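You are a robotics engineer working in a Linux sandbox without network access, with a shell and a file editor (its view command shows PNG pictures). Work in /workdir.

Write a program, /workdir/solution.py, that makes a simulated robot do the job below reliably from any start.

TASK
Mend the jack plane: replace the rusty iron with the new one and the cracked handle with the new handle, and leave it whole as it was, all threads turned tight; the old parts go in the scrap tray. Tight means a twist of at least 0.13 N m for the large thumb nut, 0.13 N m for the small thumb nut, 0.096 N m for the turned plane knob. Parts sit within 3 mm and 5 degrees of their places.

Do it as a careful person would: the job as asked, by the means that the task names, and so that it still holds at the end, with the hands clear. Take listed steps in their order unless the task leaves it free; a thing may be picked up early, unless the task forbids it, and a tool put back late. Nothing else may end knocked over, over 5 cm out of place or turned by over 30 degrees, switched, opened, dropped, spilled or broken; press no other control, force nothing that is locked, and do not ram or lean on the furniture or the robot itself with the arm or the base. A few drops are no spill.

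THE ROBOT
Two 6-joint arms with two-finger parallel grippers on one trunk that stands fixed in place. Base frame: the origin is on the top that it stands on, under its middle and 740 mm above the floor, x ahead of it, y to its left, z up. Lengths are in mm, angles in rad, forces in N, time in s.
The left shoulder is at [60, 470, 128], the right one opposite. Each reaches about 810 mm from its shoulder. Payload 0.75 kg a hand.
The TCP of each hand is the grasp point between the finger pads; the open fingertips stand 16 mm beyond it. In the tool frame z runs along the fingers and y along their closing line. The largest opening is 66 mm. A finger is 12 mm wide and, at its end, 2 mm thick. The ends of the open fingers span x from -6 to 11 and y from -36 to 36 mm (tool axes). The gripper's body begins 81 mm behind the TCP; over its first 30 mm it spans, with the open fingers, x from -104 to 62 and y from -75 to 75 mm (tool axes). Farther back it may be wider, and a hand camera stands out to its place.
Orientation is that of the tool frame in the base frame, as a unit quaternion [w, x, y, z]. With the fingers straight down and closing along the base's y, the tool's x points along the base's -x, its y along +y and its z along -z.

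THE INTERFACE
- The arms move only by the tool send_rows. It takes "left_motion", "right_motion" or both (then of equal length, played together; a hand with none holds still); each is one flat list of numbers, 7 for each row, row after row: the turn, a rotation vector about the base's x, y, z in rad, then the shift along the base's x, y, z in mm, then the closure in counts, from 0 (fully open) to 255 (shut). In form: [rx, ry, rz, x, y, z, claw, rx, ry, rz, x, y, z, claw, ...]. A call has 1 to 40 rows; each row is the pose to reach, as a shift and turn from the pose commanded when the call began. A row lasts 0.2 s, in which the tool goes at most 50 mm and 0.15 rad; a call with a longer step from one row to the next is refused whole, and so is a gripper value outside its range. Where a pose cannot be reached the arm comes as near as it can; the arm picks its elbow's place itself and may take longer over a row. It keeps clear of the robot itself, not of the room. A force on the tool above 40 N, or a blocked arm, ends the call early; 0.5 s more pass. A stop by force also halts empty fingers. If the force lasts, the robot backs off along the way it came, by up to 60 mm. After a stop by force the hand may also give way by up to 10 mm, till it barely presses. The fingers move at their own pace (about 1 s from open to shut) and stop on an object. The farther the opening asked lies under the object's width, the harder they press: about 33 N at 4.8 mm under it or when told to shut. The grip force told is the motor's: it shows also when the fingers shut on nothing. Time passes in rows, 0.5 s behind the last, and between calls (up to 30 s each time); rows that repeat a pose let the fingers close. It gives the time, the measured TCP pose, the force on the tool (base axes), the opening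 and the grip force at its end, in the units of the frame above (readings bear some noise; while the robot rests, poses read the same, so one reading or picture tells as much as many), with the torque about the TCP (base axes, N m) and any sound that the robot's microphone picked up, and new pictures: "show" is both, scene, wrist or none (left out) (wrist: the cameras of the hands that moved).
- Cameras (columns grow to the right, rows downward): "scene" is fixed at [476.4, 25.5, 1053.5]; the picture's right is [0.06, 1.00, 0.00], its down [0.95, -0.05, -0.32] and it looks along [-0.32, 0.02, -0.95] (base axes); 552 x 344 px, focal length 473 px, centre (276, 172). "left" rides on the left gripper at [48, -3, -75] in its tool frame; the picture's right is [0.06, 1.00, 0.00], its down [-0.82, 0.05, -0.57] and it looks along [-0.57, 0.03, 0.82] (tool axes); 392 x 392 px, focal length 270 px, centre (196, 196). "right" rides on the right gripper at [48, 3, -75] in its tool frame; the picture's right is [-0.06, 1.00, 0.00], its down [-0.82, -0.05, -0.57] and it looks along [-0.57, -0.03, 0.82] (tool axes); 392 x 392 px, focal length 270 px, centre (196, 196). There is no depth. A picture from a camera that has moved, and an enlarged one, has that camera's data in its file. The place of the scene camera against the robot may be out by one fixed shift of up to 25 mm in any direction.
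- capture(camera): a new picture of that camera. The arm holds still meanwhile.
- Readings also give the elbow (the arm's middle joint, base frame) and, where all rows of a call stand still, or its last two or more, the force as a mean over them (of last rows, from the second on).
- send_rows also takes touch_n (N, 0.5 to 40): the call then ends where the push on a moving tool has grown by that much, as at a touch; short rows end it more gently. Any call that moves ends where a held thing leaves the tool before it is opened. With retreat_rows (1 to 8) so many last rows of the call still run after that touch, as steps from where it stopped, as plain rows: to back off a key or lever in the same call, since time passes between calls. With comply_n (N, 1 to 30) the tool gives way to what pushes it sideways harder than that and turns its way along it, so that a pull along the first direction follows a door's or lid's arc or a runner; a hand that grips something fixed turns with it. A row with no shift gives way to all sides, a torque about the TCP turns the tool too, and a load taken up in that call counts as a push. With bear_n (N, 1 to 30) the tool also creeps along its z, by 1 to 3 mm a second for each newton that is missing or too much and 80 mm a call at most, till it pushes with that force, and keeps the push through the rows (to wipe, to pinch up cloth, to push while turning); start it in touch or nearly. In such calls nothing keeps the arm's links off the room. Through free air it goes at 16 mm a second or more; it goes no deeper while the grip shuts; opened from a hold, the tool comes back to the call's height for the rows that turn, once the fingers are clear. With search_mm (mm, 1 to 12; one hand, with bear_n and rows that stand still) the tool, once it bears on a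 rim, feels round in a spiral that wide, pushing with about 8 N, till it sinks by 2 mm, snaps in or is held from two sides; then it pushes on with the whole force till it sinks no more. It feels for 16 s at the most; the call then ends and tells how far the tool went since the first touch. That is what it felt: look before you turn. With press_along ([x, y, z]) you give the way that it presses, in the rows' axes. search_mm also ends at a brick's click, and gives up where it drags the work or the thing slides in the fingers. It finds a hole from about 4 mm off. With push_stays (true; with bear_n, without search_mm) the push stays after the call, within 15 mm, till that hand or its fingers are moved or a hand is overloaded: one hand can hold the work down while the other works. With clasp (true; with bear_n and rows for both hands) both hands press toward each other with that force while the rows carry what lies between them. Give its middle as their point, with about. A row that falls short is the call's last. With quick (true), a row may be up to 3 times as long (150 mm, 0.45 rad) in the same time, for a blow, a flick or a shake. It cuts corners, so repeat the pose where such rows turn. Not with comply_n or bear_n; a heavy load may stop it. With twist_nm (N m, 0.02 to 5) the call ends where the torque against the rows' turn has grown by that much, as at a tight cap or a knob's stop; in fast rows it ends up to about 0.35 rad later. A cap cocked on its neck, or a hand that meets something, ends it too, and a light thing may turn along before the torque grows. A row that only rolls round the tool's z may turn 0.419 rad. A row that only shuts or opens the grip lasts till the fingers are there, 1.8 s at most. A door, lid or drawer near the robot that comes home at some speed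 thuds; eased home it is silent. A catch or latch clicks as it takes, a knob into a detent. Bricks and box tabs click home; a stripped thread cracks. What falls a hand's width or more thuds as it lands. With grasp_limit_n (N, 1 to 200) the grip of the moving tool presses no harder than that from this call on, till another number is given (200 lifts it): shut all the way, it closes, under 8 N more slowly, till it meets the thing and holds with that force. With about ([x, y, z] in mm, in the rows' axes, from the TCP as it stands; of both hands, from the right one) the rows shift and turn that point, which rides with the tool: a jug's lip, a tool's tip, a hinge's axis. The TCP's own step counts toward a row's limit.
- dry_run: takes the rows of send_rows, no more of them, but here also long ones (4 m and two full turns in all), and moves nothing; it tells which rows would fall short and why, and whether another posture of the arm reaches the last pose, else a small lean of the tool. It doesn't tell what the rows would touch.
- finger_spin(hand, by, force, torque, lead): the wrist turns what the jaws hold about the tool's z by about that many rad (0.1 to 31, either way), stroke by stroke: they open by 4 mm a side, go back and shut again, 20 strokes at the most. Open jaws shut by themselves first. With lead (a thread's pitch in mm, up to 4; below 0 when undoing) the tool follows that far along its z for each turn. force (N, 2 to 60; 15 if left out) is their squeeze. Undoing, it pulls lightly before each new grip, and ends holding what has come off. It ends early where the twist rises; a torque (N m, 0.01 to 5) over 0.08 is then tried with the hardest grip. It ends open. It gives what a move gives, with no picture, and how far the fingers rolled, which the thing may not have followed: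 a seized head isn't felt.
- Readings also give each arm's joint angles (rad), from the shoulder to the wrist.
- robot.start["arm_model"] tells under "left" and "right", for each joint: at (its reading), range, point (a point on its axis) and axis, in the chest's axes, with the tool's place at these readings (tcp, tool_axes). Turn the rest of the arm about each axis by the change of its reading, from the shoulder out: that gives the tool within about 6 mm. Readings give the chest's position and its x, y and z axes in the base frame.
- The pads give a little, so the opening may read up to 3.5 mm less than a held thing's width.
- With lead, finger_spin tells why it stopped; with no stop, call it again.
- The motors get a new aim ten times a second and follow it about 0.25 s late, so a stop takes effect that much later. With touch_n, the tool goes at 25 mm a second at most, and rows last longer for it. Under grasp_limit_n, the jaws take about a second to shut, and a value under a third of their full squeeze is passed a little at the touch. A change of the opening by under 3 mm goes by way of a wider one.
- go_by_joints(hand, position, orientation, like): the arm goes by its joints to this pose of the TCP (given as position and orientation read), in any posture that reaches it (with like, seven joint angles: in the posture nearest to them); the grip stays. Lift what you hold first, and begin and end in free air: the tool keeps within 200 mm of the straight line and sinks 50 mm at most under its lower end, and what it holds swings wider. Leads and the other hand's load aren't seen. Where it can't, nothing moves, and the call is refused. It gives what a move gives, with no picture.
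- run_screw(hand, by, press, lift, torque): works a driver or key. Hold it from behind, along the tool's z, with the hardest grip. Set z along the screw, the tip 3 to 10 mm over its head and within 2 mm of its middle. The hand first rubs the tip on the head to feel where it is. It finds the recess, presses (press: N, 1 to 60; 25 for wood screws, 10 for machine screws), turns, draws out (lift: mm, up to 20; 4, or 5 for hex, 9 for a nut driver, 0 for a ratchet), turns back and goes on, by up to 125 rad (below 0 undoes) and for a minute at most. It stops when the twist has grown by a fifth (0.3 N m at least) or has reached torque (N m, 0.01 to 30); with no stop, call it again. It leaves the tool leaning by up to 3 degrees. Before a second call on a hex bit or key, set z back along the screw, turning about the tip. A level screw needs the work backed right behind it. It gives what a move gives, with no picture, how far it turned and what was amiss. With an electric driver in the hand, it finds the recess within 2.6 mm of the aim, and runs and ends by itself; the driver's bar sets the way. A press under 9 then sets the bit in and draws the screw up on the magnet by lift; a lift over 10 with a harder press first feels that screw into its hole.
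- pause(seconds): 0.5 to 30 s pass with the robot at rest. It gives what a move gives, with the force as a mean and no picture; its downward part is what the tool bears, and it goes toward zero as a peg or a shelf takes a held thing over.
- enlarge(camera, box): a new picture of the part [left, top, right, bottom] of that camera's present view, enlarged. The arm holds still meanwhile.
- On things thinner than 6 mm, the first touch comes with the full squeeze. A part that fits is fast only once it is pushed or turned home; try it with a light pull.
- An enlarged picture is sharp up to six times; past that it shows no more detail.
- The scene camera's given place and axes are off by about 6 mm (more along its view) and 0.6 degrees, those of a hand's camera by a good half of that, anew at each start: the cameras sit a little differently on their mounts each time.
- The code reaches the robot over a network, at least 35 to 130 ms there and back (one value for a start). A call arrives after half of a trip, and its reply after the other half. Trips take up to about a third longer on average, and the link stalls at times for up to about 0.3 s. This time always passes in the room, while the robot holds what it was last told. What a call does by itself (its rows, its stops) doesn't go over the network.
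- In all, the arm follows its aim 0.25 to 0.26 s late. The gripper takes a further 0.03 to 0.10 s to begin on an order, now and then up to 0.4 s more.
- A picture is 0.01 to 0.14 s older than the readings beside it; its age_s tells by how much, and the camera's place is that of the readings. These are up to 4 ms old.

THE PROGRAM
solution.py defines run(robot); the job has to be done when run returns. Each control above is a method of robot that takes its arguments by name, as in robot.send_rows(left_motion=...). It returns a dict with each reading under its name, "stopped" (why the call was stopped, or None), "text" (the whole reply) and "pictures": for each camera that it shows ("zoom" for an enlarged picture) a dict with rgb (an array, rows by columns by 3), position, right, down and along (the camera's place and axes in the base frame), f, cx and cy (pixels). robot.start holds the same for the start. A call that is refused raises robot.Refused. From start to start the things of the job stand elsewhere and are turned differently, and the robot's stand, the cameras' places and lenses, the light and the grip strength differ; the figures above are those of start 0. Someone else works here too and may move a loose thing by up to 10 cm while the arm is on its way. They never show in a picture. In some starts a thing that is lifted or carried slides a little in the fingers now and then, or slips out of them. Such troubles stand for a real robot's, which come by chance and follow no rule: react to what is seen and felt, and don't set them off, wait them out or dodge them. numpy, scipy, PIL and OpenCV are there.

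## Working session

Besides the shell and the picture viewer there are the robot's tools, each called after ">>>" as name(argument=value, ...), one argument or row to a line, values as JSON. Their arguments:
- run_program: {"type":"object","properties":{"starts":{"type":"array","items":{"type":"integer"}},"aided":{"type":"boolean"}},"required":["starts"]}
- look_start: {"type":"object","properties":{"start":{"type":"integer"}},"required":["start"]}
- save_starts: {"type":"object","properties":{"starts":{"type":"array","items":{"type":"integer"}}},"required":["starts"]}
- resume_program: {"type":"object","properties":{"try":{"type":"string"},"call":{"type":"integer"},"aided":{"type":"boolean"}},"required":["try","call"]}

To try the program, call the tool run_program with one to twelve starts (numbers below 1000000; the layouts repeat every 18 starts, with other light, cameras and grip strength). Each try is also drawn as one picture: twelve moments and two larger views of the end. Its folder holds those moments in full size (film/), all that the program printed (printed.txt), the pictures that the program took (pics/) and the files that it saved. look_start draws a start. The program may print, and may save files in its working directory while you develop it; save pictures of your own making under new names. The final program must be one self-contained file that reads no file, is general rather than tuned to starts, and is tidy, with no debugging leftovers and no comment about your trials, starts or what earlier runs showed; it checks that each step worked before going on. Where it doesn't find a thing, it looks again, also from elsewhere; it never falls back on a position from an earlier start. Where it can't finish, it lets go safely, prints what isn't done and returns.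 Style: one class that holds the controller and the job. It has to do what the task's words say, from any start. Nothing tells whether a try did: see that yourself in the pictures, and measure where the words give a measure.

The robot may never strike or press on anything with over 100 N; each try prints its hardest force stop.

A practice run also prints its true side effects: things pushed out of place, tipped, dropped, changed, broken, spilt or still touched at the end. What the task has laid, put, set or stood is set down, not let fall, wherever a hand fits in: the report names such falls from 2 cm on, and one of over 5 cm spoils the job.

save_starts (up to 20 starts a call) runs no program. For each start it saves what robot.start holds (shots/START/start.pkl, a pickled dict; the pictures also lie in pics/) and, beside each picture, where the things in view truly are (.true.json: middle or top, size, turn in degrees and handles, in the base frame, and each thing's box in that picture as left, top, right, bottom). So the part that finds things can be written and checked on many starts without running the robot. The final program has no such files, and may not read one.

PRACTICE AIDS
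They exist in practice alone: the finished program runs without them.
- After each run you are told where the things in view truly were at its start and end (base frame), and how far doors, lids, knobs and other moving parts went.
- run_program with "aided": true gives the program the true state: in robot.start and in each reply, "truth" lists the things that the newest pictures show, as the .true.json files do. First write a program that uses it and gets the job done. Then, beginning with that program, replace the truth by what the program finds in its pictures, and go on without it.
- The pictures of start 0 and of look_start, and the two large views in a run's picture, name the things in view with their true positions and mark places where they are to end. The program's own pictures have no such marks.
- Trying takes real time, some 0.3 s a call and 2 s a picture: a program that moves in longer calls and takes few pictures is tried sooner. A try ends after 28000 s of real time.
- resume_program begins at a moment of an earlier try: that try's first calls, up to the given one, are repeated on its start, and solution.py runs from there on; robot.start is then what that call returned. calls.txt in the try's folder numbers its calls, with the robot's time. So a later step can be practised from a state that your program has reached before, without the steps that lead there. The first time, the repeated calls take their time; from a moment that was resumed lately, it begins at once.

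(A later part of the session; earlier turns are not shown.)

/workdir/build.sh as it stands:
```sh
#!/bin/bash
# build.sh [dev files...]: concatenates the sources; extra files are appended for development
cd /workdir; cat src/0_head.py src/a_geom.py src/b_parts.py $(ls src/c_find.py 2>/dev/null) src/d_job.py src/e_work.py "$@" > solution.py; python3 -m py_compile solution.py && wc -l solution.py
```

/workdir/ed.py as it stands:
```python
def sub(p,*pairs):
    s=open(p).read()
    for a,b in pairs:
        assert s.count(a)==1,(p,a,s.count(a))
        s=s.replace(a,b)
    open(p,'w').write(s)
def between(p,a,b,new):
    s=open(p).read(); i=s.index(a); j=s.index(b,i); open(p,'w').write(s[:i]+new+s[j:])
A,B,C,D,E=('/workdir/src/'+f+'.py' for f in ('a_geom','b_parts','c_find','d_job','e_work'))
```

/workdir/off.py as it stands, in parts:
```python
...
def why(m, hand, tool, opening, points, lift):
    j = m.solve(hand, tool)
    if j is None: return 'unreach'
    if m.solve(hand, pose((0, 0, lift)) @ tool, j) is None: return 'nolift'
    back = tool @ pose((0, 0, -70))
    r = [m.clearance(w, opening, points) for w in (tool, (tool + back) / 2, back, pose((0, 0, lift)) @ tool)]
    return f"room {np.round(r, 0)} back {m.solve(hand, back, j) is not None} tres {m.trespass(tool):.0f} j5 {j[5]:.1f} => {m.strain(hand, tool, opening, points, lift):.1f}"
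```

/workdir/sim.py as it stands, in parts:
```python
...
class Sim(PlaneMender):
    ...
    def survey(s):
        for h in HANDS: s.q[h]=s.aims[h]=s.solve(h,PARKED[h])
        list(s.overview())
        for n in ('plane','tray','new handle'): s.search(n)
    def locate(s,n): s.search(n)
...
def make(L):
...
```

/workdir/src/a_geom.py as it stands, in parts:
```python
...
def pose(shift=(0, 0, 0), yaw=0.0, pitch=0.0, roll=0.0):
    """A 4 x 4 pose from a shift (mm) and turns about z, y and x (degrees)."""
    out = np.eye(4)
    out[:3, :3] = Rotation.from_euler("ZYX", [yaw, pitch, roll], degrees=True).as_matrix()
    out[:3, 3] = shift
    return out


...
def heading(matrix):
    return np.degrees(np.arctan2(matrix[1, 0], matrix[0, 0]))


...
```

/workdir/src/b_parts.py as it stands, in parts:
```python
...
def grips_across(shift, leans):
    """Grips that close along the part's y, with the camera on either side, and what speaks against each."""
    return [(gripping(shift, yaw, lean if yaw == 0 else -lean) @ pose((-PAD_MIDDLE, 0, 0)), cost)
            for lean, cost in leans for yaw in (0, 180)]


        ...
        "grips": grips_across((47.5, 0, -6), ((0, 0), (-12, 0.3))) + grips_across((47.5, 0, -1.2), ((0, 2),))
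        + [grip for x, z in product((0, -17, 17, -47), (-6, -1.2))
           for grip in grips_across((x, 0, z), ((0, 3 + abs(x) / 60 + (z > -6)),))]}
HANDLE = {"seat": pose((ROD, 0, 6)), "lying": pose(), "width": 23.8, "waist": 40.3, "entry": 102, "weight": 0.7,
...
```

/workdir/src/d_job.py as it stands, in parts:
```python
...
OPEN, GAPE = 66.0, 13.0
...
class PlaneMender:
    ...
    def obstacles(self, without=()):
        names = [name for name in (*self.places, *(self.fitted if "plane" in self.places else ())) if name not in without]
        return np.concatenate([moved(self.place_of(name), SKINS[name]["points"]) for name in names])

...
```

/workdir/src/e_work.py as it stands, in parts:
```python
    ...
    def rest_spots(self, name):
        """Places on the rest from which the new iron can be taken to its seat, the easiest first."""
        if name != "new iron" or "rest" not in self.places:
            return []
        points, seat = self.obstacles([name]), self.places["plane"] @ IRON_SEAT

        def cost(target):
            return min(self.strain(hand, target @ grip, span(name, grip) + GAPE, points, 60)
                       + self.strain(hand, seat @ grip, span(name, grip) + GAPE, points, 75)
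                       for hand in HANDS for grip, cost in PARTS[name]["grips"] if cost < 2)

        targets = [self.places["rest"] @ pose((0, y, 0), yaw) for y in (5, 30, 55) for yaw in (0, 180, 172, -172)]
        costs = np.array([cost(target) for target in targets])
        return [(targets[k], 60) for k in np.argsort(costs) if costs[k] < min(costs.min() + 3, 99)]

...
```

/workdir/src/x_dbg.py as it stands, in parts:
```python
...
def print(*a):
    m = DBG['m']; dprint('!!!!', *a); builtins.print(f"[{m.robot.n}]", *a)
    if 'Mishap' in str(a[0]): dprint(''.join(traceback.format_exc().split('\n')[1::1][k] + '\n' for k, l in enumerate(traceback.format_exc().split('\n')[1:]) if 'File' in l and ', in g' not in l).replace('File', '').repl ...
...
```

```bash
cd /workdir && cat > t_w.py <<'EOF'
from sim import *
for L in (11,12):
    m=make(L); m.survey(); m.locate('new iron')
    P=m.places['new iron']; print('L',L,'iron',P[:3,3].round(0),round(heading(P)),'plane',m.places['plane'][:2,3].round(0),round(heading(m.places['plane'])),'handle',m.places['new handle'][:2,3].round(0))
    m.fitted-={'large nut','cap','rusty iron'}
    pts=m.obstacles(['new iron'])
    for x in (0,-17,-47):
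        for g,c in grips_across((x,0,-6),((0,0),)):
            t=P@g
            print('  take',x,t[:3,3].round(0),'|',why(m,'left',t,47.4+GAPE,pts,60),'| put',why(m,'left',P@pose((0,5,0),180)@g,47.4+GAPE,pts,60))
    for y in (5,30):
      for yaw in (180,172,188):
        for g,c in grips_across((47.5,0,-6),((0,0),)):
            t=P@pose((0,y,0),yaw)@g
            print('  regrip',y,yaw,t[:3,3].round(0),'|',why(m,'left',t,47.4+GAPE,pts,60))
    print([(t[0][:2,3].round(),round(heading(t[0]))) for t in m.rest_spots('new iron')])
EOF
python3 t_w.py
```

```text
L 11 iron [183. 350.  14.] 108 plane [150.  79.] 78 handle [ 20. 242.]
  take 0 [182. 353.  24.] | room [-7.  5. 24. 17.] back True tres 0 j5 2.6 => inf | put room [ 8. 17. 27. 25.] back True tres 0 j5 -0.4 => 0.6
  take 0 [184. 347.  24.] | room [ 8. 20. 27. 25.] back True tres 0 j5 -0.5 => 0.6 | put room [-9.  3. 21. 13.] back True tres 0 j5 2.7 => inf
  take -17 [187. 337.  24.] | room [-3. 13. 32. 27.] back True tres 0 j5 2.7 => inf | put room [-4.  3. 13. 11.] back True tres 0 j5 -0.5 => inf
  take -17 [189. 331.  24.] | room [ 6. 31. 41. 39.] back True tres 0 j5 -0.4 => 0.5 | put room [-14.  -1.  12.   5.] back True tres 0 j5 2.6 => inf
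  take -47 [196. 309.  24.] | room [ 1. 31. 53. 47.] back True tres 0 j5 2.8 => 3.3 | put room [-12.  -7.   5.   1.] back True tres 0 j5 -0.6 => inf
  take -47 [199. 302.  24.] | room [ 2. 31. 66. 56.] back True tres 0 j5 -0.4 => 1.0 | put room [-21. -11.   5.  -1.] back True tres 0 j5 2.5 => inf
  regrip 5 180 [194. 300.  24.] | room [ 2. 31. 66. 56.] back True tres 0 j5 -0.4 => 0.9
  regrip 5 180 [192. 307.  24.] | room [ 1. 31. 51. 46.] back True tres 0 j5 2.8 => 2.6
  regrip 5 172 [187. 298.  24.] | room [-0. 31. 58. 56.] back True tres 0 j5 -0.5 => 9.6
  regrip 5 172 [186. 305.  24.] | room [-0. 31. 52. 47.] back True tres 0 j5 2.7 => 9.6
  regrip 5 188 [201. 303.  24.] | room [ 5. 31. 61. 56.] back True tres 0 j5 -0.2 => 0.4
  regrip 5 188 [198. 309.  24.] | room [ 5. 31. 52. 46.] back True tres 0 j5 2.9 => 1.0
  regrip 30 180 [170. 292.  24.] | room [ 0. 31. 66. 56.] back True tres 0 j5 -0.2 => 4.6
  regrip 30 180 [168. 299.  24.] | room [ 1. 25. 45. 38.] back True tres 0 j5 2.9 => 2.1
  regrip 30 172 [163. 291.  24.] | room [-2. 31. 61. 56.] back True tres 0 j5 -0.3 => inf
  regrip 30 172 [162. 297.  24.] | room [-2. 24. 44. 38.] back True tres 0 j5 2.8 => inf
  regrip 30 188 [177. 295.  24.] | room [-1. 31. 64. 56.] back True tres 0 j5 -0.1 => 13.2
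  regrip 30 188 [174. 301.  24.] | room [-1. 27. 47. 40.] back True tres 0 j5 3.0 => 14.2
[(array([178., 348.]), -64), (array([178., 348.]), -72), (array([131., 333.]), -80), (array([154., 341.]), -72), (array([131., 333.]), -72)]
L 12 iron [115. 311.  14.] 84 plane [114. -17.] 82 handle [ -5. 156.]
  take 0 [115. 314.  24.] | room [-10.  -2.  18.  11.] back True tres 0 j5 2.7 => inf | put room [ 8. 17. 24. 22.] back True tres 0 j5 -0.4 => 0.6
  take 0 [115. 308.  24.] | room [ 8. 17. 25. 22.] back True tres 0 j5 -0.4 => 0.6 | put room [-13.  -3.  17.   9.] back True tres 0 j5 2.7 => inf
  take -17 [114. 297.  24.] | room [-1.  9. 28. 24.] back True tres 0 j5 2.7 => 14.3 | put room [-6.  2. 12. 10.] back True tres 0 j5 -0.4 => inf
  take -17 [113. 291.  24.] | room [ 6. 31. 40. 37.] back True tres 0 j5 -0.4 => 0.6 | put room [-15.  -6.  12.   3.] back True tres 0 j5 2.7 => inf
  take -47 [110. 268.  24.] | room [ 1. 31. 51. 45.] back True tres 0 j5 2.8 => 3.5 | put room [-17.  -4.   5.  -1.] back True tres 0 j5 -0.5 => inf
  take -47 [110. 261.  24.] | room [ 2. 31. 66. 56.] back True tres 0 j5 -0.3 => 1.0 | put room [-26. -15.   4.  -1.] back True tres 0 j5 2.6 => inf
  regrip 5 180 [105. 261.  24.] | room [ 2. 31. 66. 56.] back True tres 0 j5 -0.3 => 0.9
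  regrip 5 180 [105. 268.  24.] | room [ 1. 29. 49. 44.] back True tres 0 j5 2.8 => 2.7
  regrip 5 172 [ 98. 262.  24.] | room [-0. 31. 59. 56.] back True tres 0 j5 -0.4 => 9.6
  regrip 5 172 [ 99. 269.  24.] | room [-0. 31. 50. 44.] back True tres 0 j5 2.7 => 9.6
  regrip 5 188 [112. 261.  24.] | room [ 5. 31. 66. 56.] back True tres 0 j5 -0.2 => 0.4
  regrip 5 188 [112. 267.  24.] | room [ 5. 30. 50. 44.] back True tres 0 j5 2.9 => 1.1
  regrip 30 180 [ 80. 264.  24.] | room [ 2. 31. 66. 56.] back True tres 0 j5 -0.2 => 0.9
  regrip 30 180 [ 81. 270.  24.] | room [ 1. 24. 43. 37.] back True tres 0 j5 2.9 => 2.2
  regrip 30 172 [ 73. 265.  24.] | room [-2. 31. 62. 56.] back True tres 0 j5 -0.3 => inf
  regrip 30 172 [ 74. 271.  24.] | room [-2. 23. 41. 36.] back True tres 0 j5 2.8 => inf
  regrip 30 188 [ 87. 263.  24.] | room [-1. 31. 66. 56.] back True tres 0 j5 -0.1 => 13.3
  regrip 30 188 [ 87. 270.  24.] | unreach
[(array([110., 312.]), -88), (array([ 60., 317.]), -104), (array([110., 312.]), -96), (array([ 85., 314.]), -96), (array([ 60., 317.]), -96), (array([ 60., 317.]), -88)]
```

```bash
cd /workdir && python3 - <<'EOF'
from ed import *
sub(B,('''        + [grip for x, z in product((0, -17, 17, -47), (-6, -1.2))
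           for grip in grips_across((x, 0, z), ((0, 3 + abs(x) / 60 + (z > -6)),))]}''',
'''        + grips_across((0, 0, -6), ((0, 3), (15, 3.2), (-15, 3.2)))
        + [grip for x in (0, -20, 20, -45) for grip in grips_across((x, 0, -1.2), ((0, 4 + abs(x) / 40),))]}'''))
sub(E,('''        targets = [self.places["rest"] @ pose((0, y, 0), yaw) for y in (5, 30, 55) for yaw in (0, 180, 172, -172)]
''','''        targets = [self.places["rest"] @ pose((0, y, 0), yaw) @ pose((x, 0, 0))
                   for x, y, yaw in product((6, 15), (8, 35), (0, 180, 172, -172))]
'''))
EOF
./build.sh src/x_dbg.py && time python3 sim.py 3 11 12 16
```

```text
1815 solution.py
3 1058s cpu29 l@l5.8 lan:l0>(220,130) cac:l0>(20,180) rui:r12>(220,-230) nei:l0>(208,336) nei:l0>(148,44) cac:l12>(148,44) lan:l0>(148,44) l@l5.8 s@l5.8 smn:l0>(220,155) crh:l0>(220,5) crh:r20>(160,-245) neh:l0>(128,156) smn:l0>(128,156) s@l5.8 k@r5.8
11 1103s cpu27 l@l5.8 lan:l0>(240,55) cac:l0>(240,-45) rui:r12>(220,-230) nei:l0>(178,333) nei:l0>(147,63) cac:l12>(147,63) lan:l0>(147,63) l@l5.8 s@l5.8 smn:l0>(260,180) crh:l0>(220,-20) crh:r20>(160,-245) neh:l0>(170,175) smn:l0>(170,175) s@l5.8 k@r5.8
12 1051s cpu25 l@r5.8 lan:r0>(200,-45) cac:r0>(200,-120) rui:r12>(220,-280) nei:l0>(108,297) nei:l0>(112,-34) cac:r12>(112,-33) lan:r0>(112,-33) l@r5.8 s@l5.8 smn:l0>(220,80) crh:r20>(160,-295) neh:l0>(128,80) smn:l0>(128,80) s@l5.8 k@r5.8
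16 1042s cpu28 l@r5.8 lan:r0>(120,-120) cac:r0>(280,-70) rui:r12>(270,-280) nei:l0>(205,329) nei:l0>(200,-24) cac:r12>(200,-23) lan:r0>(200,-23) l@r5.8 s@l5.8 smn:l0>(280,80) crh:r20>(210,-295) neh:l0>(186,90) smn:l0>(186,90) s@l5.8 k@r5.8
real	0m58.104s
user	1m48.423s
sys	0m0.143s
```

>>> run_program(
  starts=[93,97,101,102,105,106,95,98,99,103,104,107],
  aided=true,
)

```text
start 93: the program ran to its end; ended at 1482 s after 631 calls; force stops 0; side effects: none; picture: runs/027_start93/film.png
truly, at the start (base frame, mm): jack plane middle [145.0, 60.0, 54.0], turned 100.0 degrees; new iron middle [214.0, 352.0, 14.0], turned 101.0 degrees; lever cap middle [149.0, 38.0, 26.0], turned 100.0 degrees; new handle middle [274.0, 29.0, 47.0], turned 114.0 degrees; turned plane knob middle [166.0, -58.0, 32.0], turned 100.0 degrees; large thumb nut middle [147.0, 44.0, 50.0], turned 100.0 degrees; rusty iron middle [148.0, 43.0, 16.0], turned 100.0 degrees; scrap top [160.0, -230.0, 4.0], turned 90.0 degrees; scrap tray middle [160.0, -230.0, 14.0], turned 90.0 degrees; iron rest middle [184.0, 346.0, 6.0], turned 101.0 degrees
truly, at the end (base frame, mm): jack plane middle [144.0, 72.0, 54.0], turned 98.0 degrees; new iron middle [146.0, 54.0, 16.0], turned 98.0 degrees; lever cap middle [148.0, 49.0, 26.0], turned 98.0 degrees; new handle middle [130.0, 169.0, 53.0], turned 98.0 degrees; turned plane knob middle [160.0, -47.0, 32.0], turned 98.0 degrees; large thumb nut middle [146.0, 56.0, 50.0], turned 129.0 degrees; small thumb nut middle [130.0, 169.0, 107.0], turned 24.0 degrees; rusty iron middle [221.0, -228.0, 6.0], turned -90.0 degrees; cracked handle middle [160.0, -244.0, 51.0], turned 90.0 degrees; scrap top [160.0, -230.0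, 4.0], turned 90.0 degrees; iron rest middle [184.0, 346.0, 6.0], turned 101.0 degrees; scrap tray middle [160.0, -230.0, 14.0], turned 90.0 degrees
[631] The plane is mended.

start 97: the program ran to its end; ended at 1439 s after 646 calls; force stops 0; side effects: none; picture: runs/027_start97/film.png
truly, at the start (base frame, mm): jack plane middle [111.0, -23.0, 54.0], turned -94.0 degrees; new iron middle [36.0, -264.0, 14.0], turned -114.0 degrees; lever cap middle [113.0, -1.0, 26.0], turned -94.0 degrees; new handle middle [208.0, -319.0, 47.0], turned 31.0 degrees; turned plane knob middle [120.0, 96.0, 32.0], turned -94.0 degrees; large thumb nut middle [113.0, -7.0, 50.0], turned -94.0 degrees; small thumb nut middle [104.0, -121.0, 107.0], turned -94.0 degrees; rusty iron middle [113.0, -7.0, 16.0], turned -94.0 degrees; cracked handle middle [104.0, -121.0, 53.0], turned -94.0 degrees; scrap top [40.0, 230.0, 4.0], turned -90.0 degrees; plane leaflet middle [333.0, 23.0, 133.0], turned -90.0 degrees; iron rest middle [63.0, -277.0, 6.0], turned -114.0 degrees; scrap tray middle [40.0, 230.0, 14.0], turned -90.0 degrees
truly, at the end (base frame, mm): jack plane middle [109.0, -37.0, 54.0], turned -95.0 degrees; new iron middle [111.0, -20.0, 16.0], turned -95.0 degrees; lever cap middle [112.0, -14.0, 26.0], turned -95.0 degrees; new handle middle [100.0, -134.0, 53.0], turned -95.0 degrees; turned plane knob middle [120.0, 82.0, 32.0], turned -95.0 degrees; large thumb nut middle [111.0, -21.0, 50.0], turned 2.0 degrees; small thumb nut middle [100.0, -135.0, 107.0], turned 107.0 degrees; rusty iron middle [-24.0, 232.0, 6.0], turned -90.0 degrees; cracked handle middle [39.0, 243.0, 51.0], turned 90.0 degrees; scrap top [40.0, 230.0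, 4.0], turned -90.0 degrees; iron rest middle [63.0, -277.0, 6.0], turned -114.0 degrees
[646] The plane is mended.

start 101: the program ran to its end; ended at 1656 s after 709 calls; force stops 0; side effects: none; picture: runs/027_start101/film.png
truly, at the start (base frame, mm): jack plane middle [150.0, 79.0, 54.0], turned 78.0 degrees; new iron middle [183.0, 350.0, 14.0], turned 108.0 degrees; lever cap middle [145.0, 57.0, 26.0], turned 78.0 degrees; new handle middle [20.0, 242.0, 47.0], turned -101.0 degrees; turned plane knob middle [125.0, -39.0, 32.0], turned 78.0 degrees; large thumb nut middle [147.0, 63.0, 50.0], turned 78.0 degrees; small thumb nut middle [171.0, 174.0, 107.0], turned 78.0 degrees; rusty iron middle [147.0, 62.0, 16.0], turned 78.0 degrees; cracked handle middle [171.0, 174.0, 53.0], turned 78.0 degrees; scrap top [160.0, -230.0, 4.0], turned 90.0 degrees; iron rest middle [155.0, 341.0, 6.0], turned 108.0 degrees; scrap tray middle [160.0, -230.0, 14.0], turned 90.0 degrees
truly, at the end (base frame, mm): jack plane middle [147.0, 92.0, 54.0], turned 75.0 degrees; new iron middle [143.0, 74.0, 16.0], turned 75.0 degrees; lever cap middle [141.0, 69.0, 26.0], turned 75.0 degrees; new handle middle [173.0, 186.0, 53.0], turned 74.0 degrees; turned plane knob middle [115.0, -24.0, 32.0], turned 75.0 degrees; large thumb nut middle [143.0, 76.0, 50.0], turned 58.0 degrees; small thumb nut middle [173.0, 186.0, 107.0], turned -114.0 degrees; rusty iron middle [222.0, -229.0, 6.0], turned 90.0 degrees; cracked handle middle [160.0, -246.0, 51.0], turned 90.0 degrees; scrap top [160.0, -230.0, 4.0], turned 90.0 degrees; iron rest middle [155.0, 341.0, 6.0], turned 108.0 degrees; scrap tray middle [160.0, -230.0, 14.0], turned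 90.0 degrees
[216] Mishap: the left arm fell short of its way.
[709] The plane is mended.

start 102: the program ran to its end; ended at 1548 s after 686 calls; force stops 0; side effects: none; picture: runs/027_start102/film.png
truly, at the start (base frame, mm): jack plane middle [114.0, -17.0, 54.0], turned 82.0 degrees; new iron middle [115.0, 311.0, 14.0], turned 84.0 degrees; lever cap middle [111.0, -40.0, 26.0], turned 82.0 degrees; new handle middle [-5.0, 156.0, 47.0], turned -178.0 degrees; turned plane knob middle [97.0, -136.0, 32.0], turned 82.0 degrees; large thumb nut middle [112.0, -33.0, 50.0], turned 82.0 degrees; small thumb nut middle [128.0, 80.0, 107.0], turned 82.0 degrees; rusty iron middle [112.0, -34.0, 16.0], turned 82.0 degrees; cracked handle middle [128.0, 80.0, 53.0], turned 82.0 degrees; scrap top [160.0, -280.0, 4.0], turned 90.0 degrees; scrap tray middle [160.0, -280.0, 14.0], turned 90.0 degrees; iron rest middle [85.0, 314.0, 6.0], turned 84.0 degrees
truly, at the end (base frame, mm): jack plane middle [111.0, -27.0, 54.0], turned 81.0 degrees; new iron middle [109.0, -45.0, 16.0], turned 81.0 degrees; lever cap middle [108.0, -51.0, 26.0], turned 81.0 degrees; new handle middle [126.0, 70.0, 53.0], turned 81.0 degrees; turned plane knob middle [93.0, -146.0, 32.0], turned 81.0 degrees; large thumb nut middle [109.0, -43.0, 50.0], turned -17.0 degrees; small thumb nut middle [127.0, 69.0, 107.0], turned 44.0 degrees; rusty iron middle [222.0, -277.0, 6.0], turned 91.0 degrees; cracked handle middle [159.0, -294.0, 51.0], turned -90.0 degrees; scrap top [160.0, -280.0, 4.0], turned 90.0 degrees; scrap tray middle [160.0, -280.0, 14.0], turned 90.0 degrees; iron rest middle [85.0, 314.0, 6.0], turned 84.0 degrees
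[686] The plane is mended.

start 105: the program ran to its end; ended at 1560 s after 691 calls; force stops 0; side effects: none; picture: runs/027_start105/film.png
truly, at the start (base frame, mm): jack plane middle [139.0, 92.0, 54.0], turned 78.0 degrees; new iron middle [262.0, 335.0, 14.0], turned 89.0 degrees; lever cap middle [135.0, 70.0, 26.0], turned 78.0 degrees; new handle middle [91.0, 114.0, 30.0], turned 141.0 degrees; turned plane knob middle [115.0, -26.0, 32.0], turned 78.0 degrees; large thumb nut middle [136.0, 76.0, 50.0], turned 78.0 degrees; small thumb nut middle [159.0, 188.0, 107.0], turned 78.0 degrees; rusty iron middle [136.0, 75.0, 16.0], turned 78.0 degrees; cracked handle middle [159.0, 188.0, 53.0], turned 78.0 degrees; scrap top [160.0, -230.0, 4.0], turned 90.0 degrees; iron rest middle [232.0, 336.0, 6.0], turned 89.0 degrees; scrap tray middle [160.0, -230.0, 14.0], turned 90.0 degrees
truly, at the end (base frame, mm): jack plane middle [139.0, 103.0, 54.0], turned 76.0 degrees; new iron middle [135.0, 86.0, 16.0], turned 76.0 degrees; lever cap middle [134.0, 81.0, 26.0], turned 76.0 degrees; new handle middle [163.0, 198.0, 53.0], turned 76.0 degrees; turned plane knob middle [110.0, -13.0, 32.0], turned 76.0 degrees; large thumb nut middle [135.0, 87.0, 50.0], turned 132.0 degrees; small thumb nut middle [163.0, 198.0, 107.0], turned 131.0 degrees; rusty iron middle [100.0, -230.0, 6.0], turned 90.0 degrees; cracked handle middle [204.0, -187.0, 51.0], turned 1.0 degrees; scrap top [160.0, -230.0, 4.0], turned 90.0 degrees; iron rest middle [232.0, 336.0, 6.0], turned 89.0 degrees; scrap tray middle [160.0, -230.0, 14.0], turned 90.0 degrees
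[691] The plane is mended.

start 106: the program ran to its end; ended at 1372 s after 569 calls; force stops 5, the hardest at 44 N; side effects: none; picture: runs/027_start106/film.png
truly, at the start (base frame, mm): jack plane middle [198.0, -7.0, 54.0], turned 97.0 degrees; new iron middle [209.0, 346.0, 14.0], turned 106.0 degrees; lever cap middle [201.0, -29.0, 26.0], turned 97.0 degrees; new handle middle [58.0, 128.0, 47.0], turned -160.0 degrees; turned plane knob middle [214.0, -126.0, 32.0], turned 97.0 degrees; large thumb nut middle [200.0, -23.0, 50.0], turned 97.0 degrees; small thumb nut middle [185.0, 90.0, 107.0], turned 97.0 degrees; rusty iron middle [200.0, -23.0, 16.0], turned 97.0 degrees; cracked handle middle [185.0, 90.0, 53.0], turned 97.0 degrees; scrap tray middle [210.0, -280.0, 14.0], turned 90.0 degrees; iron rest middle [180.0, 337.0, 6.0], turned 106.0 degrees
truly, at the end (base frame, mm): jack plane middle [261.0, -2.0, 54.0], turned 58.0 degrees; new iron middle [252.0, -17.0, 16.0], turned 58.0 degrees; lever cap middle [249.0, -22.0, 26.0], turned 58.0 degrees; new handle middle [58.0, 128.0, 47.0], turned -160.0 degrees; turned plane knob middle [197.0, -104.0, 32.0], turned 58.0 degrees; large thumb nut middle [252.0, -16.0, 50.0], turned -117.0 degrees; small thumb nut middle [313.0, 81.0, 112.0], turned 74.0 degrees; rusty iron middle [272.0, -279.0, 6.0], turned 90.0 degrees; cracked handle middle [313.0, 81.0, 53.0], turned 60.0 degrees; scrap top [210.0, -280.0, 4.0], turned 90.0 degrees; iron rest middle [180.0, 337.0, 6.0], turned 106.0 degrees; scrap tray middle [210.0, -280.0, 14.0], turned 90.0 degrees
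[476] Mishap: the left arm stopped in row 16 (left hand): the force on the tool passed its limit at 43 N (the readings are from after the stop); the commanded pose is now the measured one.
[478] Mishap: the left arm stopped in row 25 (left hand): the force on the tool passed its limit at 42 N (the readings are from after the stop); the commanded pose is now the measured one.
[480] Mishap: the left arm stopped in row 11 (left hand): the force on the tool passed its limit at 41 N (the readings are from after the stop); the commanded pose is now the measured one.
[482] Mishap: the left arm stopped in row 21 (left hand): the force on the tool passed its limit at 40 N (the readings are from after the stop); the commanded pose is now the measured one.
[484] Mishap: the left arm stopped in row 21 (left hand): the force on the tool passed its limit at 44 N (the readings are from after the stop); the commanded pose is now the measured one.
[529] Mishap: the small nut is not to be found.
[568] Mishap: the small nut is not to be found.
[569] Not done: set aside small nut, scrap cracked handle, fit new handle, screw on small nut, screw on knob.

start 95: the program ran to its end; ended at 1416 s after 609 calls; force stops 0; side effects: none; picture: runs/027_start95/film.png
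truly, at the start (base frame, mm): jack plane middle [136.0, 35.0, 54.0], turned 94.0 degrees; new iron middle [227.0, 298.0, 14.0], turned 101.0 degrees; lever cap middle [137.0, 12.0, 26.0], turned 94.0 degrees; new handle middle [39.0, 89.0, 47.0], turned 176.0 degrees; turned plane knob middle [144.0, -85.0, 32.0], turned 94.0 degrees; large thumb nut middle [137.0, 19.0, 50.0], turned 94.0 degrees; small thumb nut middle [130.0, 132.0, 107.0], turned 94.0 degrees; rusty iron middle [137.0, 18.0, 16.0], turned 94.0 degrees; cracked handle middle [130.0, 132.0, 53.0], turned 94.0 degrees; scrap top [160.0, -230.0, 4.0], turned 90.0 degrees; iron rest middle [197.0, 293.0, 6.0], turned 101.0 degrees; scrap tray middle [160.0, -230.0, 14.0], turned 90.0 degrees
truly, at the end (base frame, mm): jack plane middle [133.0, 44.0, 54.0], turned 91.0 degrees; new iron middle [134.0, 27.0, 16.0], turned 92.0 degrees; lever cap middle [134.0, 21.0, 26.0], turned 91.0 degrees; new handle middle [131.0, 141.0, 53.0], turned 92.0 degrees; turned plane knob middle [136.0, -76.0, 32.0], turned 91.0 degrees; large thumb nut middle [134.0, 28.0, 50.0], turned 74.0 degrees; small thumb nut middle [131.0, 142.0, 107.0], turned -43.0 degrees; rusty iron middle [222.0, -228.0, 6.0], turned 90.0 degrees; cracked handle middle [161.0, -242.0, 51.0], turned 90.0 degrees; scrap top [160.0, -230.0, 4.0], turned 90.0 degrees; iron rest middle [197.0, 293.0, 6.0], turned 101.0 degrees; scrap tray middle [160.0, -230.0, 14.0], turned 90.0 degrees
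[609] The plane is mended.

start 98: the program ran to its end; ended at 1633 s after 755 calls; force stops 0; side effects: none; picture: runs/027_start98/film.png
truly, at the start (base frame, mm): jack plane middle [135.0, 18.0, 54.0], turned 102.0 degrees; new iron middle [242.0, 252.0, 14.0], turned 69.0 degrees; lever cap middle [140.0, -4.0, 26.0], turned 102.0 degrees; new handle middle [275.0, -43.0, 47.0], turned 35.0 degrees; turned plane knob middle [160.0, -100.0, 32.0], turned 102.0 degrees; large thumb nut middle [139.0, 2.0, 50.0], turned 102.0 degrees; small thumb nut middle [116.0, 114.0, 107.0], turned 102.0 degrees; rusty iron middle [139.0, 1.0, 16.0], turned 102.0 degrees; cracked handle middle [116.0, 114.0, 53.0], turned 102.0 degrees; scrap top [210.0, -280.0, 4.0], turned 90.0 degrees; scrap tray middle [210.0, -280.0, 14.0], turned 90.0 degrees; iron rest middle [214.0, 263.0, 6.0], turned 69.0 degrees
truly, at the end (base frame, mm): jack plane middle [131.0, 30.0, 54.0], turned 102.0 degrees; new iron middle [135.0, 14.0, 16.0], turned 102.0 degrees; lever cap middle [136.0, 8.0, 26.0], turned 102.0 degrees; new handle middle [111.0, 126.0, 53.0], turned 102.0 degrees; turned plane knob middle [155.0, -87.0, 32.0], turned 102.0 degrees; large thumb nut middle [134.0, 15.0, 50.0], turned 150.0 degrees; small thumb nut middle [111.0, 126.0, 107.0], turned -91.0 degrees; rusty iron middle [168.0, -278.0, 6.0], turned 91.0 degrees; cracked handle middle [259.0, -239.0, 51.0], turned -180.0 degrees; scrap top [215.0, -280.0, 4.0], turned 90.0 degrees; scrap tray middle [215.0, -280.0, 14.0], turned 90.0 degrees; iron rest middle [214.0, 263.0, 6.0], turned 69.0 degrees
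[589] Mishap: the thread does not take the small nut.
[755] The plane is mended.

start 99: the program ran to its end; ended at 1431 s after 635 calls; force stops 0; side effects: none; picture: runs/027_start99/film.png
truly, at the start (base frame, mm): jack plane middle [161.0, 48.0, 54.0], turned 75.0 degrees; new iron middle [186.0, 310.0, 14.0], turned 72.0 degrees; lever cap middle [155.0, 26.0, 26.0], turned 75.0 degrees; new handle middle [2.0, 132.0, 47.0], turned -26.0 degrees; turned plane knob middle [130.0, -68.0, 32.0], turned 75.0 degrees; large thumb nut middle [157.0, 33.0, 50.0], turned 75.0 degrees; small thumb nut middle [187.0, 143.0, 107.0], turned 75.0 degrees; rusty iron middle [157.0, 32.0, 16.0], turned 75.0 degrees; cracked handle middle [187.0, 143.0, 53.0], turned 75.0 degrees; scrap top [160.0, -230.0, 4.0], turned 90.0 degrees; scrap tray middle [160.0, -230.0, 14.0], turned 90.0 degrees; iron rest middle [158.0, 319.0, 6.0], turned 72.0 degrees
truly, at the end (base frame, mm): jack plane middle [163.0, 60.0, 54.0], turned 73.0 degrees; new iron middle [158.0, 44.0, 16.0], turned 73.0 degrees; lever cap middle [156.0, 38.0, 26.0], turned 73.0 degrees; new handle middle [191.0, 153.0, 53.0], turned 73.0 degrees; turned plane knob middle [128.0, -55.0, 32.0], turned 73.0 degrees; large thumb nut middle [158.0, 45.0, 50.0], turned 141.0 degrees; small thumb nut middle [191.0, 154.0, 107.0], turned -154.0 degrees; rusty iron middle [223.0, -227.0, 6.0], turned 90.0 degrees; cracked handle middle [161.0, -245.0, 51.0], turned -90.0 degrees; scrap top [160.0, -230.0, 4.0], turned 90.0 degrees; iron rest middle [158.0, 319.0, 6.0], turned 72.0 degrees; scrap tray middle [160.0, -230.0, 14.0], turned 90.0 degrees
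[635] The plane is mended.

start 103: the program ran to its end; ended at 1506 s after 687 calls; force stops 0; side effects: none; picture: runs/027_start103/film.png
truly, at the start (base frame, mm): jack plane middle [164.0, 83.0, 54.0], turned 107.0 degrees; new iron middle [301.0, 309.0, 14.0], turned 82.0 degrees; lever cap middle [170.0, 61.0, 26.0], turned 107.0 degrees; new handle middle [127.0, 333.0, 47.0], turned -109.0 degrees; turned plane knob middle [198.0, -32.0, 32.0], turned 107.0 degrees; large thumb nut middle [168.0, 67.0, 50.0], turned 107.0 degrees; small thumb nut middle [135.0, 176.0, 107.0], turned 107.0 degrees; rusty iron middle [168.0, 67.0, 16.0], turned 107.0 degrees; cracked handle middle [135.0, 176.0, 53.0], turned 107.0 degrees; scrap top [210.0, -230.0, 4.0], turned 90.0 degrees; iron rest middle [272.0, 313.0, 6.0], turned 82.0 degrees; scrap tray middle [210.0, -230.0, 14.0], turned 90.0 degrees
truly, at the end (base frame, mm): jack plane middle [160.0, 99.0, 54.0], turned 106.0 degrees; new iron middle [163.0, 83.0, 16.0], turned 106.0 degrees; lever cap middle [166.0, 77.0, 26.0], turned 106.0 degrees; new handle middle [133.0, 194.0, 53.0], turned 106.0 degrees; turned plane knob middle [192.0, -16.0, 32.0], turned 106.0 degrees; large thumb nut middle [164.0, 84.0, 50.0], turned 69.0 degrees; small thumb nut middle [133.0, 194.0, 107.0], turned 81.0 degrees; rusty iron middle [272.0, -225.0, 6.0], turned -90.0 degrees; cracked handle middle [212.0, -240.0, 51.0], turned 90.0 degrees; scrap top [210.0, -230.0, 4.0], turned 90.0 degrees; iron rest middle [272.0, 313.0, 6.0], turned 82.0 degrees; scrap tray middle [210.0, -230.0, 14.0], turned 90.0 degrees
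[559] Mishap: the small nut is not where it was.
[687] The plane is mended.

start 104: the program ran to its end; ended at 1561 s after 730 calls; force stops 0; side effects: none; picture: runs/027_start104/film.png
truly, at the start (base frame, mm): jack plane middle [109.0, 36.0, 54.0], turned 99.0 degrees; new iron middle [103.0, 286.0, 14.0], turned 112.0 degrees; lever cap middle [113.0, 14.0, 26.0], turned 99.0 degrees; new handle middle [240.0, 95.0, 47.0], turned 114.0 degrees; turned plane knob middle [128.0, -82.0, 32.0], turned 99.0 degrees; large thumb nut middle [112.0, 20.0, 50.0], turned 99.0 degrees; small thumb nut middle [94.0, 133.0, 107.0], turned 99.0 degrees; rusty iron middle [112.0, 20.0, 16.0], turned 99.0 degrees; cracked handle middle [94.0, 133.0, 53.0], turned 99.0 degrees; scrap top [160.0, -230.0, 4.0], turned 90.0 degrees; scrap tray middle [160.0, -230.0, 14.0], turned 90.0 degrees; iron rest middle [76.0, 274.0, 6.0], turned 112.0 degrees
truly, at the end (base frame, mm): jack plane middle [110.0, 42.0, 54.0], turned 97.0 degrees; new iron middle [112.0, 24.0, 16.0], turned 97.0 degrees; lever cap middle [113.0, 19.0, 26.0], turned 97.0 degrees; new handle middle [99.0, 139.0, 53.0], turned 97.0 degrees; turned plane knob middle [124.0, -77.0, 32.0], turned 97.0 degrees; large thumb nut middle [112.0, 26.0, 50.0], turned 89.0 degrees; small thumb nut middle [99.0, 139.0, 107.0], turned 73.0 degrees; rusty iron middle [221.0, -230.0, 6.0], turned 90.0 degrees; cracked handle middle [159.0, -243.0, 51.0], turned -90.0 degrees; scrap top [160.0, -230.0, 4.0], turned 90.0 degrees; scrap tray middle [160.0, -230.0, 14.0], turned 90.0 degrees; iron rest middle [76.0, 274.0, 6.0], turned 113.0 degrees
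[730] The plane is mended.

start 107: the program ran to its end; ended at 1582 s after 680 calls; force stops 0; side effects: none; picture: runs/027_start107/film.png
truly, at the start (base frame, mm): jack plane middle [166.0, 23.0, 54.0], turned 77.0 degrees; new iron middle [184.0, 303.0, 14.0], turned 64.0 degrees; lever cap middle [161.0, 2.0, 26.0], turned 77.0 degrees; new handle middle [10.0, 128.0, 47.0], turned 116.0 degrees; turned plane knob middle [140.0, -94.0, 32.0], turned 77.0 degrees; large thumb nut middle [162.0, 8.0, 50.0], turned 77.0 degrees; small thumb nut middle [187.0, 119.0, 107.0], turned 77.0 degrees; rusty iron middle [162.0, 7.0, 16.0], turned 77.0 degrees; cracked handle middle [187.0, 119.0, 53.0], turned 77.0 degrees; iron rest middle [157.0, 316.0, 6.0], turned 64.0 degrees; scrap tray middle [160.0, -280.0, 14.0], turned 90.0 degrees
truly, at the end (base frame, mm): jack plane middle [163.0, 18.0, 54.0], turned 77.0 degrees; new iron middle [159.0, 1.0, 16.0], turned 77.0 degrees; lever cap middle [157.0, -5.0, 26.0], turned 77.0 degrees; new handle middle [185.0, 113.0, 53.0], turned 77.0 degrees; turned plane knob middle [136.0, -99.0, 32.0], turned 77.0 degrees; large thumb nut middle [159.0, 2.0, 50.0], turned 163.0 degrees; small thumb nut middle [185.0, 113.0, 107.0], turned -168.0 degrees; rusty iron middle [213.0, -274.0, 6.0], turned 90.0 degrees; cracked handle middle [118.0, -237.0, 51.0], turned 180.0 degrees; scrap top [165.0, -278.0, 4.0], turned 89.0 degrees; iron rest middle [157.0, 316.0, 6.0], turned 64.0 degrees; scrap tray middle [165.0, -278.0, 14.0], turned 89.0 degrees
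[292] Mishap: the right arm stopped in row 19 (right hand): the held thing left the tool; the commanded pose is now the measured one.
[680] The plane is mended.
```

```bash
cd /workdir; cat pl.sh; grep -n '====' runs/027_start106/log.txt | tail -5; ./pl.sh 027_start106 9 'fit o' 200 | sed -n '1,200p' | tail -n +1 | awk 'NR<8 || NR>30' | head -70
```

```text
#!/bin/bash
# pl.sh RUN FROMSTEP [grep -v pattern]: compact log
awk -v s="==== $2 " 'index($0,s)==1{f=1} f' runs/$1/log.txt | grep -v '^ *\.\?$' | sed -E 's/ +/ /g; s/\[ /[/g; s/ \]/]/g; s/ sd .*//; s/(left|right) //; s/\.0\b//g' | grep -vE "${3:-XXXX}" | cut -c1-${4:-190}
210:==== 6 fit new iron call 191 t 495.2 real 20:06:20
301:==== 7 fit cap call 271 t 647.9 real 20:08:49
374:==== 8 screw_on large nut call 330 t 754.9 real 20:10:51
472:==== 9 set_aside small nut call 425 t 973.0 real 20:15:02
696:==== 10 withdraw None call 568 t 1363.4 real 20:22:02
==== 9 set_aside small nut call 425 t 973 real 20:15:02
[425-425 t973] wrist_for small nut -2.9 2.9
[426-427 t979] travel at [310. -430. 316.] miss [0.1 0.3 0.1] [1.2 -1.1 -1.1] F [-0.1, -1, -0.7] w 42.7
[426-429 t989] travel at [191. 87. 188.] miss [0.1 0.1 -0.3] [1.4 0.6 -0.2] F [0.9, -2.8, 0.7] w 35.5
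[429-430 t990] look plane jack plan [196, -14, 54] 95 0 | small thu [187, 84, 107] 95 0
[430-431 t992] glide at [193. 88. 153.] miss [-0. 0.1 -0.5] [0.6 -0.5 -0.8] F [-1.7, 2.6, -1.2] w 35.5
[431-431 t992] settle at [193. 88. 153.] miss [-0. 0.1 -0.5] [0.6 -0.5 -0.8] F [-1.7, 2.6, -1.2] w 35.5
[464-465 t1059] settle at [192. 90. 122.] miss [-0.4 0. 0.1] [-0.2 -0.2 -0.4] F [-0.2, -1.8, -0.3] w 35.6
[465-466 t1060] close small nut w 20.7 G 32.5
[466-467 t1065] roll True j5 2.908 lag -0.008 Tz -0.02 F [1.8, -0.6, 0.1] turns 3.69
[468-469 t1070] roll True j5 -2.887 lag -0.013 Tz -0.02 F [1.3, -1.3, 0] turns 4.62
[469-470 t1071] look plane jack plan [196, -14, 54] 96 0 | small thu [187, 84, 111] -43 0
[470-470 t1071] settle at [192. 90. 123.] miss [-0.2 0.1 0.2] [0.4 0.5 -0.6] F [-0.5, -1.2, 0.9] w 35.7
[470-471 t1072] close small nut w 20.6 G 33.3
[471-472 t1076] roll True j5 2.906 lag -0.006 Tz -0.04 F [1.1, -0.7, 3.1] turns 4.62
[472-473 t1078] glide at [192. 90. 132.] miss [-0.5 -0.4 -0.2] [1.1 -0.5 2.9] F [-0.4, -0.6, -14.1] w 20.5
[472-473 t1078] tug True F [-0.4, -0.6, -14.1]
[473-473 t1078] take small nut [-0.43 -0.34 19.28]
[473-474 t1080] glide at [190. 90. 149.] miss [-1. -0.4 -0.1] [0.7 -1.1 9.3] F [0.4, 0.3, -11.6] w 20.5
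[474-475 t1081] look plane jack plan [194, -8, 63] 96 3 | small thu [184, 86, 127] -73 3 grip [0.1 0. 0.] [-0.5 -0.2 19.4] h 19.7
[475-475 t1081] plan small nut None
[475-475 t1081] plan small nut tool tilt 2 -> [280. 80. 0.] y45 t0
 [476] send_rows {} STOP stops so far: 1, the hardest at 43 N / stopped in row 16 (hand): the force on the tool passed its limit at 43 N (the readings are from after the stop); the commanded pose is n
!!!! Mishap: the arm stopped in row 16 (left hand): the force on the tool passed its limit at 43 N (the readings are from after the stop); the commanded pose is now the measured one.
 "", line 1697, in attempt
 "", line 1610, in set_aside
 "", line 1453, in lay_out
 "", line 1453, in <genexpr>
 "", line 1444, in move
 "", line 1422, in put
 "", line 902, in travel
 "", line 785, in play
 "", line 770, in send
---- recover small nut set()
[476-477 t1087] anchor [300. 102.69 114.77] F [-0.8, 3, -9.7]
[477-477 t1087] plan small nut None
[477-477 t1087] plan small nut tool tilt 6 -> [300. 105. 0.] y-90 t0
 [478] send_rows {} STOP stops so far: 2, the hardest at 43 N / stopped in row 25 (hand): the force on the tool passed its limit at 42 N (the readings are from after the stop); the commanded pose is n
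!!!! Mishap: the arm stopped in row 25 (left hand): the force on the tool passed its limit at 42 N (the readings are from after the stop); the commanded pose is now the measured one.
 "", line 1696, in attempt
 "", line 1805, in recover
 "", line 1686, in recover
 "", line 1453, in lay_out
 "", line 1453, in <genexpr>
 "", line 1444, in move
 "", line 1422, in put
 "", line 902, in travel
 "", line 785, in play
 "", line 770, in send
---- recover small nut set()
[478-479 t1094] anchor [304.6 102.88 113.69] F [-0.5, -3.1, -0.4]
[479-479 t1094] plan small nut None
[479-479 t1094] plan small nut tool tilt 6 -> [300. 105. 0.] y-90 t0
 [480] send_rows {} STOP stops so far: 3, the hardest at 43 N / stopped in row 11 (hand): the force on the tool passed its limit at 41 N (the readings are from after the stop); the commanded pose is n
!!!! Mishap: the arm stopped in row 11 (left hand): the force on the tool passed its limit at 41 N (the readings are from after the stop); the commanded pose is now the measured one.
 "", line 1696, in attempt
 "", line 1805, in recover
 "", line 1686, in recover
 "", line 1453, in lay_out
 "", line 1453, in <genexpr>
 "", line 1444, in move
 "", line 1422, in put
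 "", line 902, in travel
 "", line 785, in play
 "", line 770, in send
---- recover small nut set()
[480-481 t1098] anchor [309.5 104.83 113.76] F [0.1, -1.1, -2.6]
[481-481 t1098] plan small nut None
[481-481 t1098] plan small nut tool tilt 6 -> [320. 105. 0.] y180 t0
 [482] send_rows {} STOP stops so far: 4, the hardest at 43 N / stopped in row 21 (hand): the force on the tool passed its limit at 40 N (the readings are from after the stop); the commanded pose is n
```

```bash
cd /workdir && for r in runs/027_start* runs/025_start*; do echo -n "${r#runs/}: "; grep -B1 -A2 '\] tug ' $r/log.txt | python3 -c "
import sys,re
L=sys.stdin.read().split('\n'); o=[]
for i,l in enumerate(L):
    if '] tug ' in l:
        z=float(re.findall(r'miss \[.*?\] \[(.*?)\]',L[i-1])[0].split()[2]); F=float(l.split(',')[-1].strip(' ]'))
        nx=[x for x in L[i+1:i+3] if 'glide' in x]
        z2=(re.findall(r'miss \[.*?\] \[(.*?)\]',nx[0])[0].split()[2] if nx and 'True' in l else '')
        o.append(f\"{'T' if 'True' in l else 'f'}{z:.1f}/{float(re.findall(r'F \[(.*?)\]',L[i-1])[0].split(',')[2]):.0f}{'>'+z2 if z2 else ''}\")
print(' '.join(o))"; done
```

```text
027_start101: f6.5/-16 T2.0/-3>2. f6.3/-16 f6.7/-11 T0.1/-3>0.9 T1.3/-3>1.4 f5.8/-13
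027_start102: f6.6/-17 T0.4/-4>-0.4 f6.6/-17 f5.5/-14 T-1.2/-4>0.3 f3.1/-14
027_start103: f6.6/-17 T0.7/-3>0. f6.8/-17 f5.0/-13 T-0.0/-3>-0.4 f3.5/-14
027_start104: T0.0/-3>0.2 f6.5/-16 f5.0/-13 T2.0/-4>0.5 f5.8/-14
027_start105: f6.5/-18 T2.1/-4>2.5 f6.4/-17 f4.6/-14 T0.2/-3>1.4 f3.9/-14
027_start106: f5.5/-17 T1.8/-4>2.5 f6.6/-16 T2.9/-14>9.3
027_start107: f6.4/-14 T0.2/-3>-0.1 f5.5/-18 f5.2/-13 T0.3/-2>-0.8 T2.6/-14>3.4 f3.6/-14
027_start93: f6.8/-18 T2.4/-3>1.4 f6.6/-18 f4.2/-14 T-0.8/-3>-0. f4.4/-13
027_start95: f6.8/-17 T2.5/-4>1. f6.6/-16 f5.1/-13 T1.1/-3>0.6 f4.1/-13
027_start97: f6.7/-16 T3.0/-3>2.2 f6.7/-16 f5.2/-15 T0.4/-3>0.7 f5.6/-14
027_start98: f6.2/-15 T2.6/-4>2.2 f6.6/-17 f5.8/-14 T-0.2/-3>0.1 T0.5/-3>0.7 T1.2/-3>1.2 T-1.2/-3>-0.7 T-0.3/-3>-0.4 T0.0/-2>0.8 T-0.2/-4>0.8 T1.3/-3>1.5 T0.5/-3>1.3 f3.8/-13
027_start99: f5.4/-18 T2.2/-3>0.9 f6.7/-17 f3.8/-14 T0.2/-3>0.7 f4.1/-15
025_start72: f6.6/-14 T0.2/-2>-1.4 f6.4/-17 f6.4/-13 T1.7/-2>1.1 f5.3/-14
025_start73: f6.5/-16 T0.7/-3>1.5 f6.9/-18 f5.5/-14 T0.4/-3>0. f4.8/-14
025_start75: f6.6/-17 T1.0/-3>-0.3
025_start76: f6.6/-16 T0.9/-4>0.6 f6.5/-17 f4.0/-14 T1.1/-3>0.5 f5.0/-15
025_start77: f6.9/-14 T1.8/-3>1.5 f6.8/-16 f4.7/-12 T0.4/-2>0.3 T-1.1/-4>0.7 T-0.6/-4>-0.2 T-1.3/-3>-1.1 T-1.3/-2>-1.7 T0.8/-3>0.6 T0.7/-3>0.4 T0.6/-3>-0.1 T1.2/-4>0.9 T-0.0/-2>-0.3 T0.2/-3>0.8 T-0.5/-1>1.3 T-0.3/-2>-0.2 T1.1/-3>1.6 T0.2/-3>-0.1 f4.9/-14
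025_start78: f6.6/-17 T2.9/-4>1.4 f6.6/-17 f4.9/-14 T0.4/-3>0.6 f4.5/-13
025_start79: f6.8/-17 f3.1/-3 T2.9/-3>1.4
025_start87: 
```

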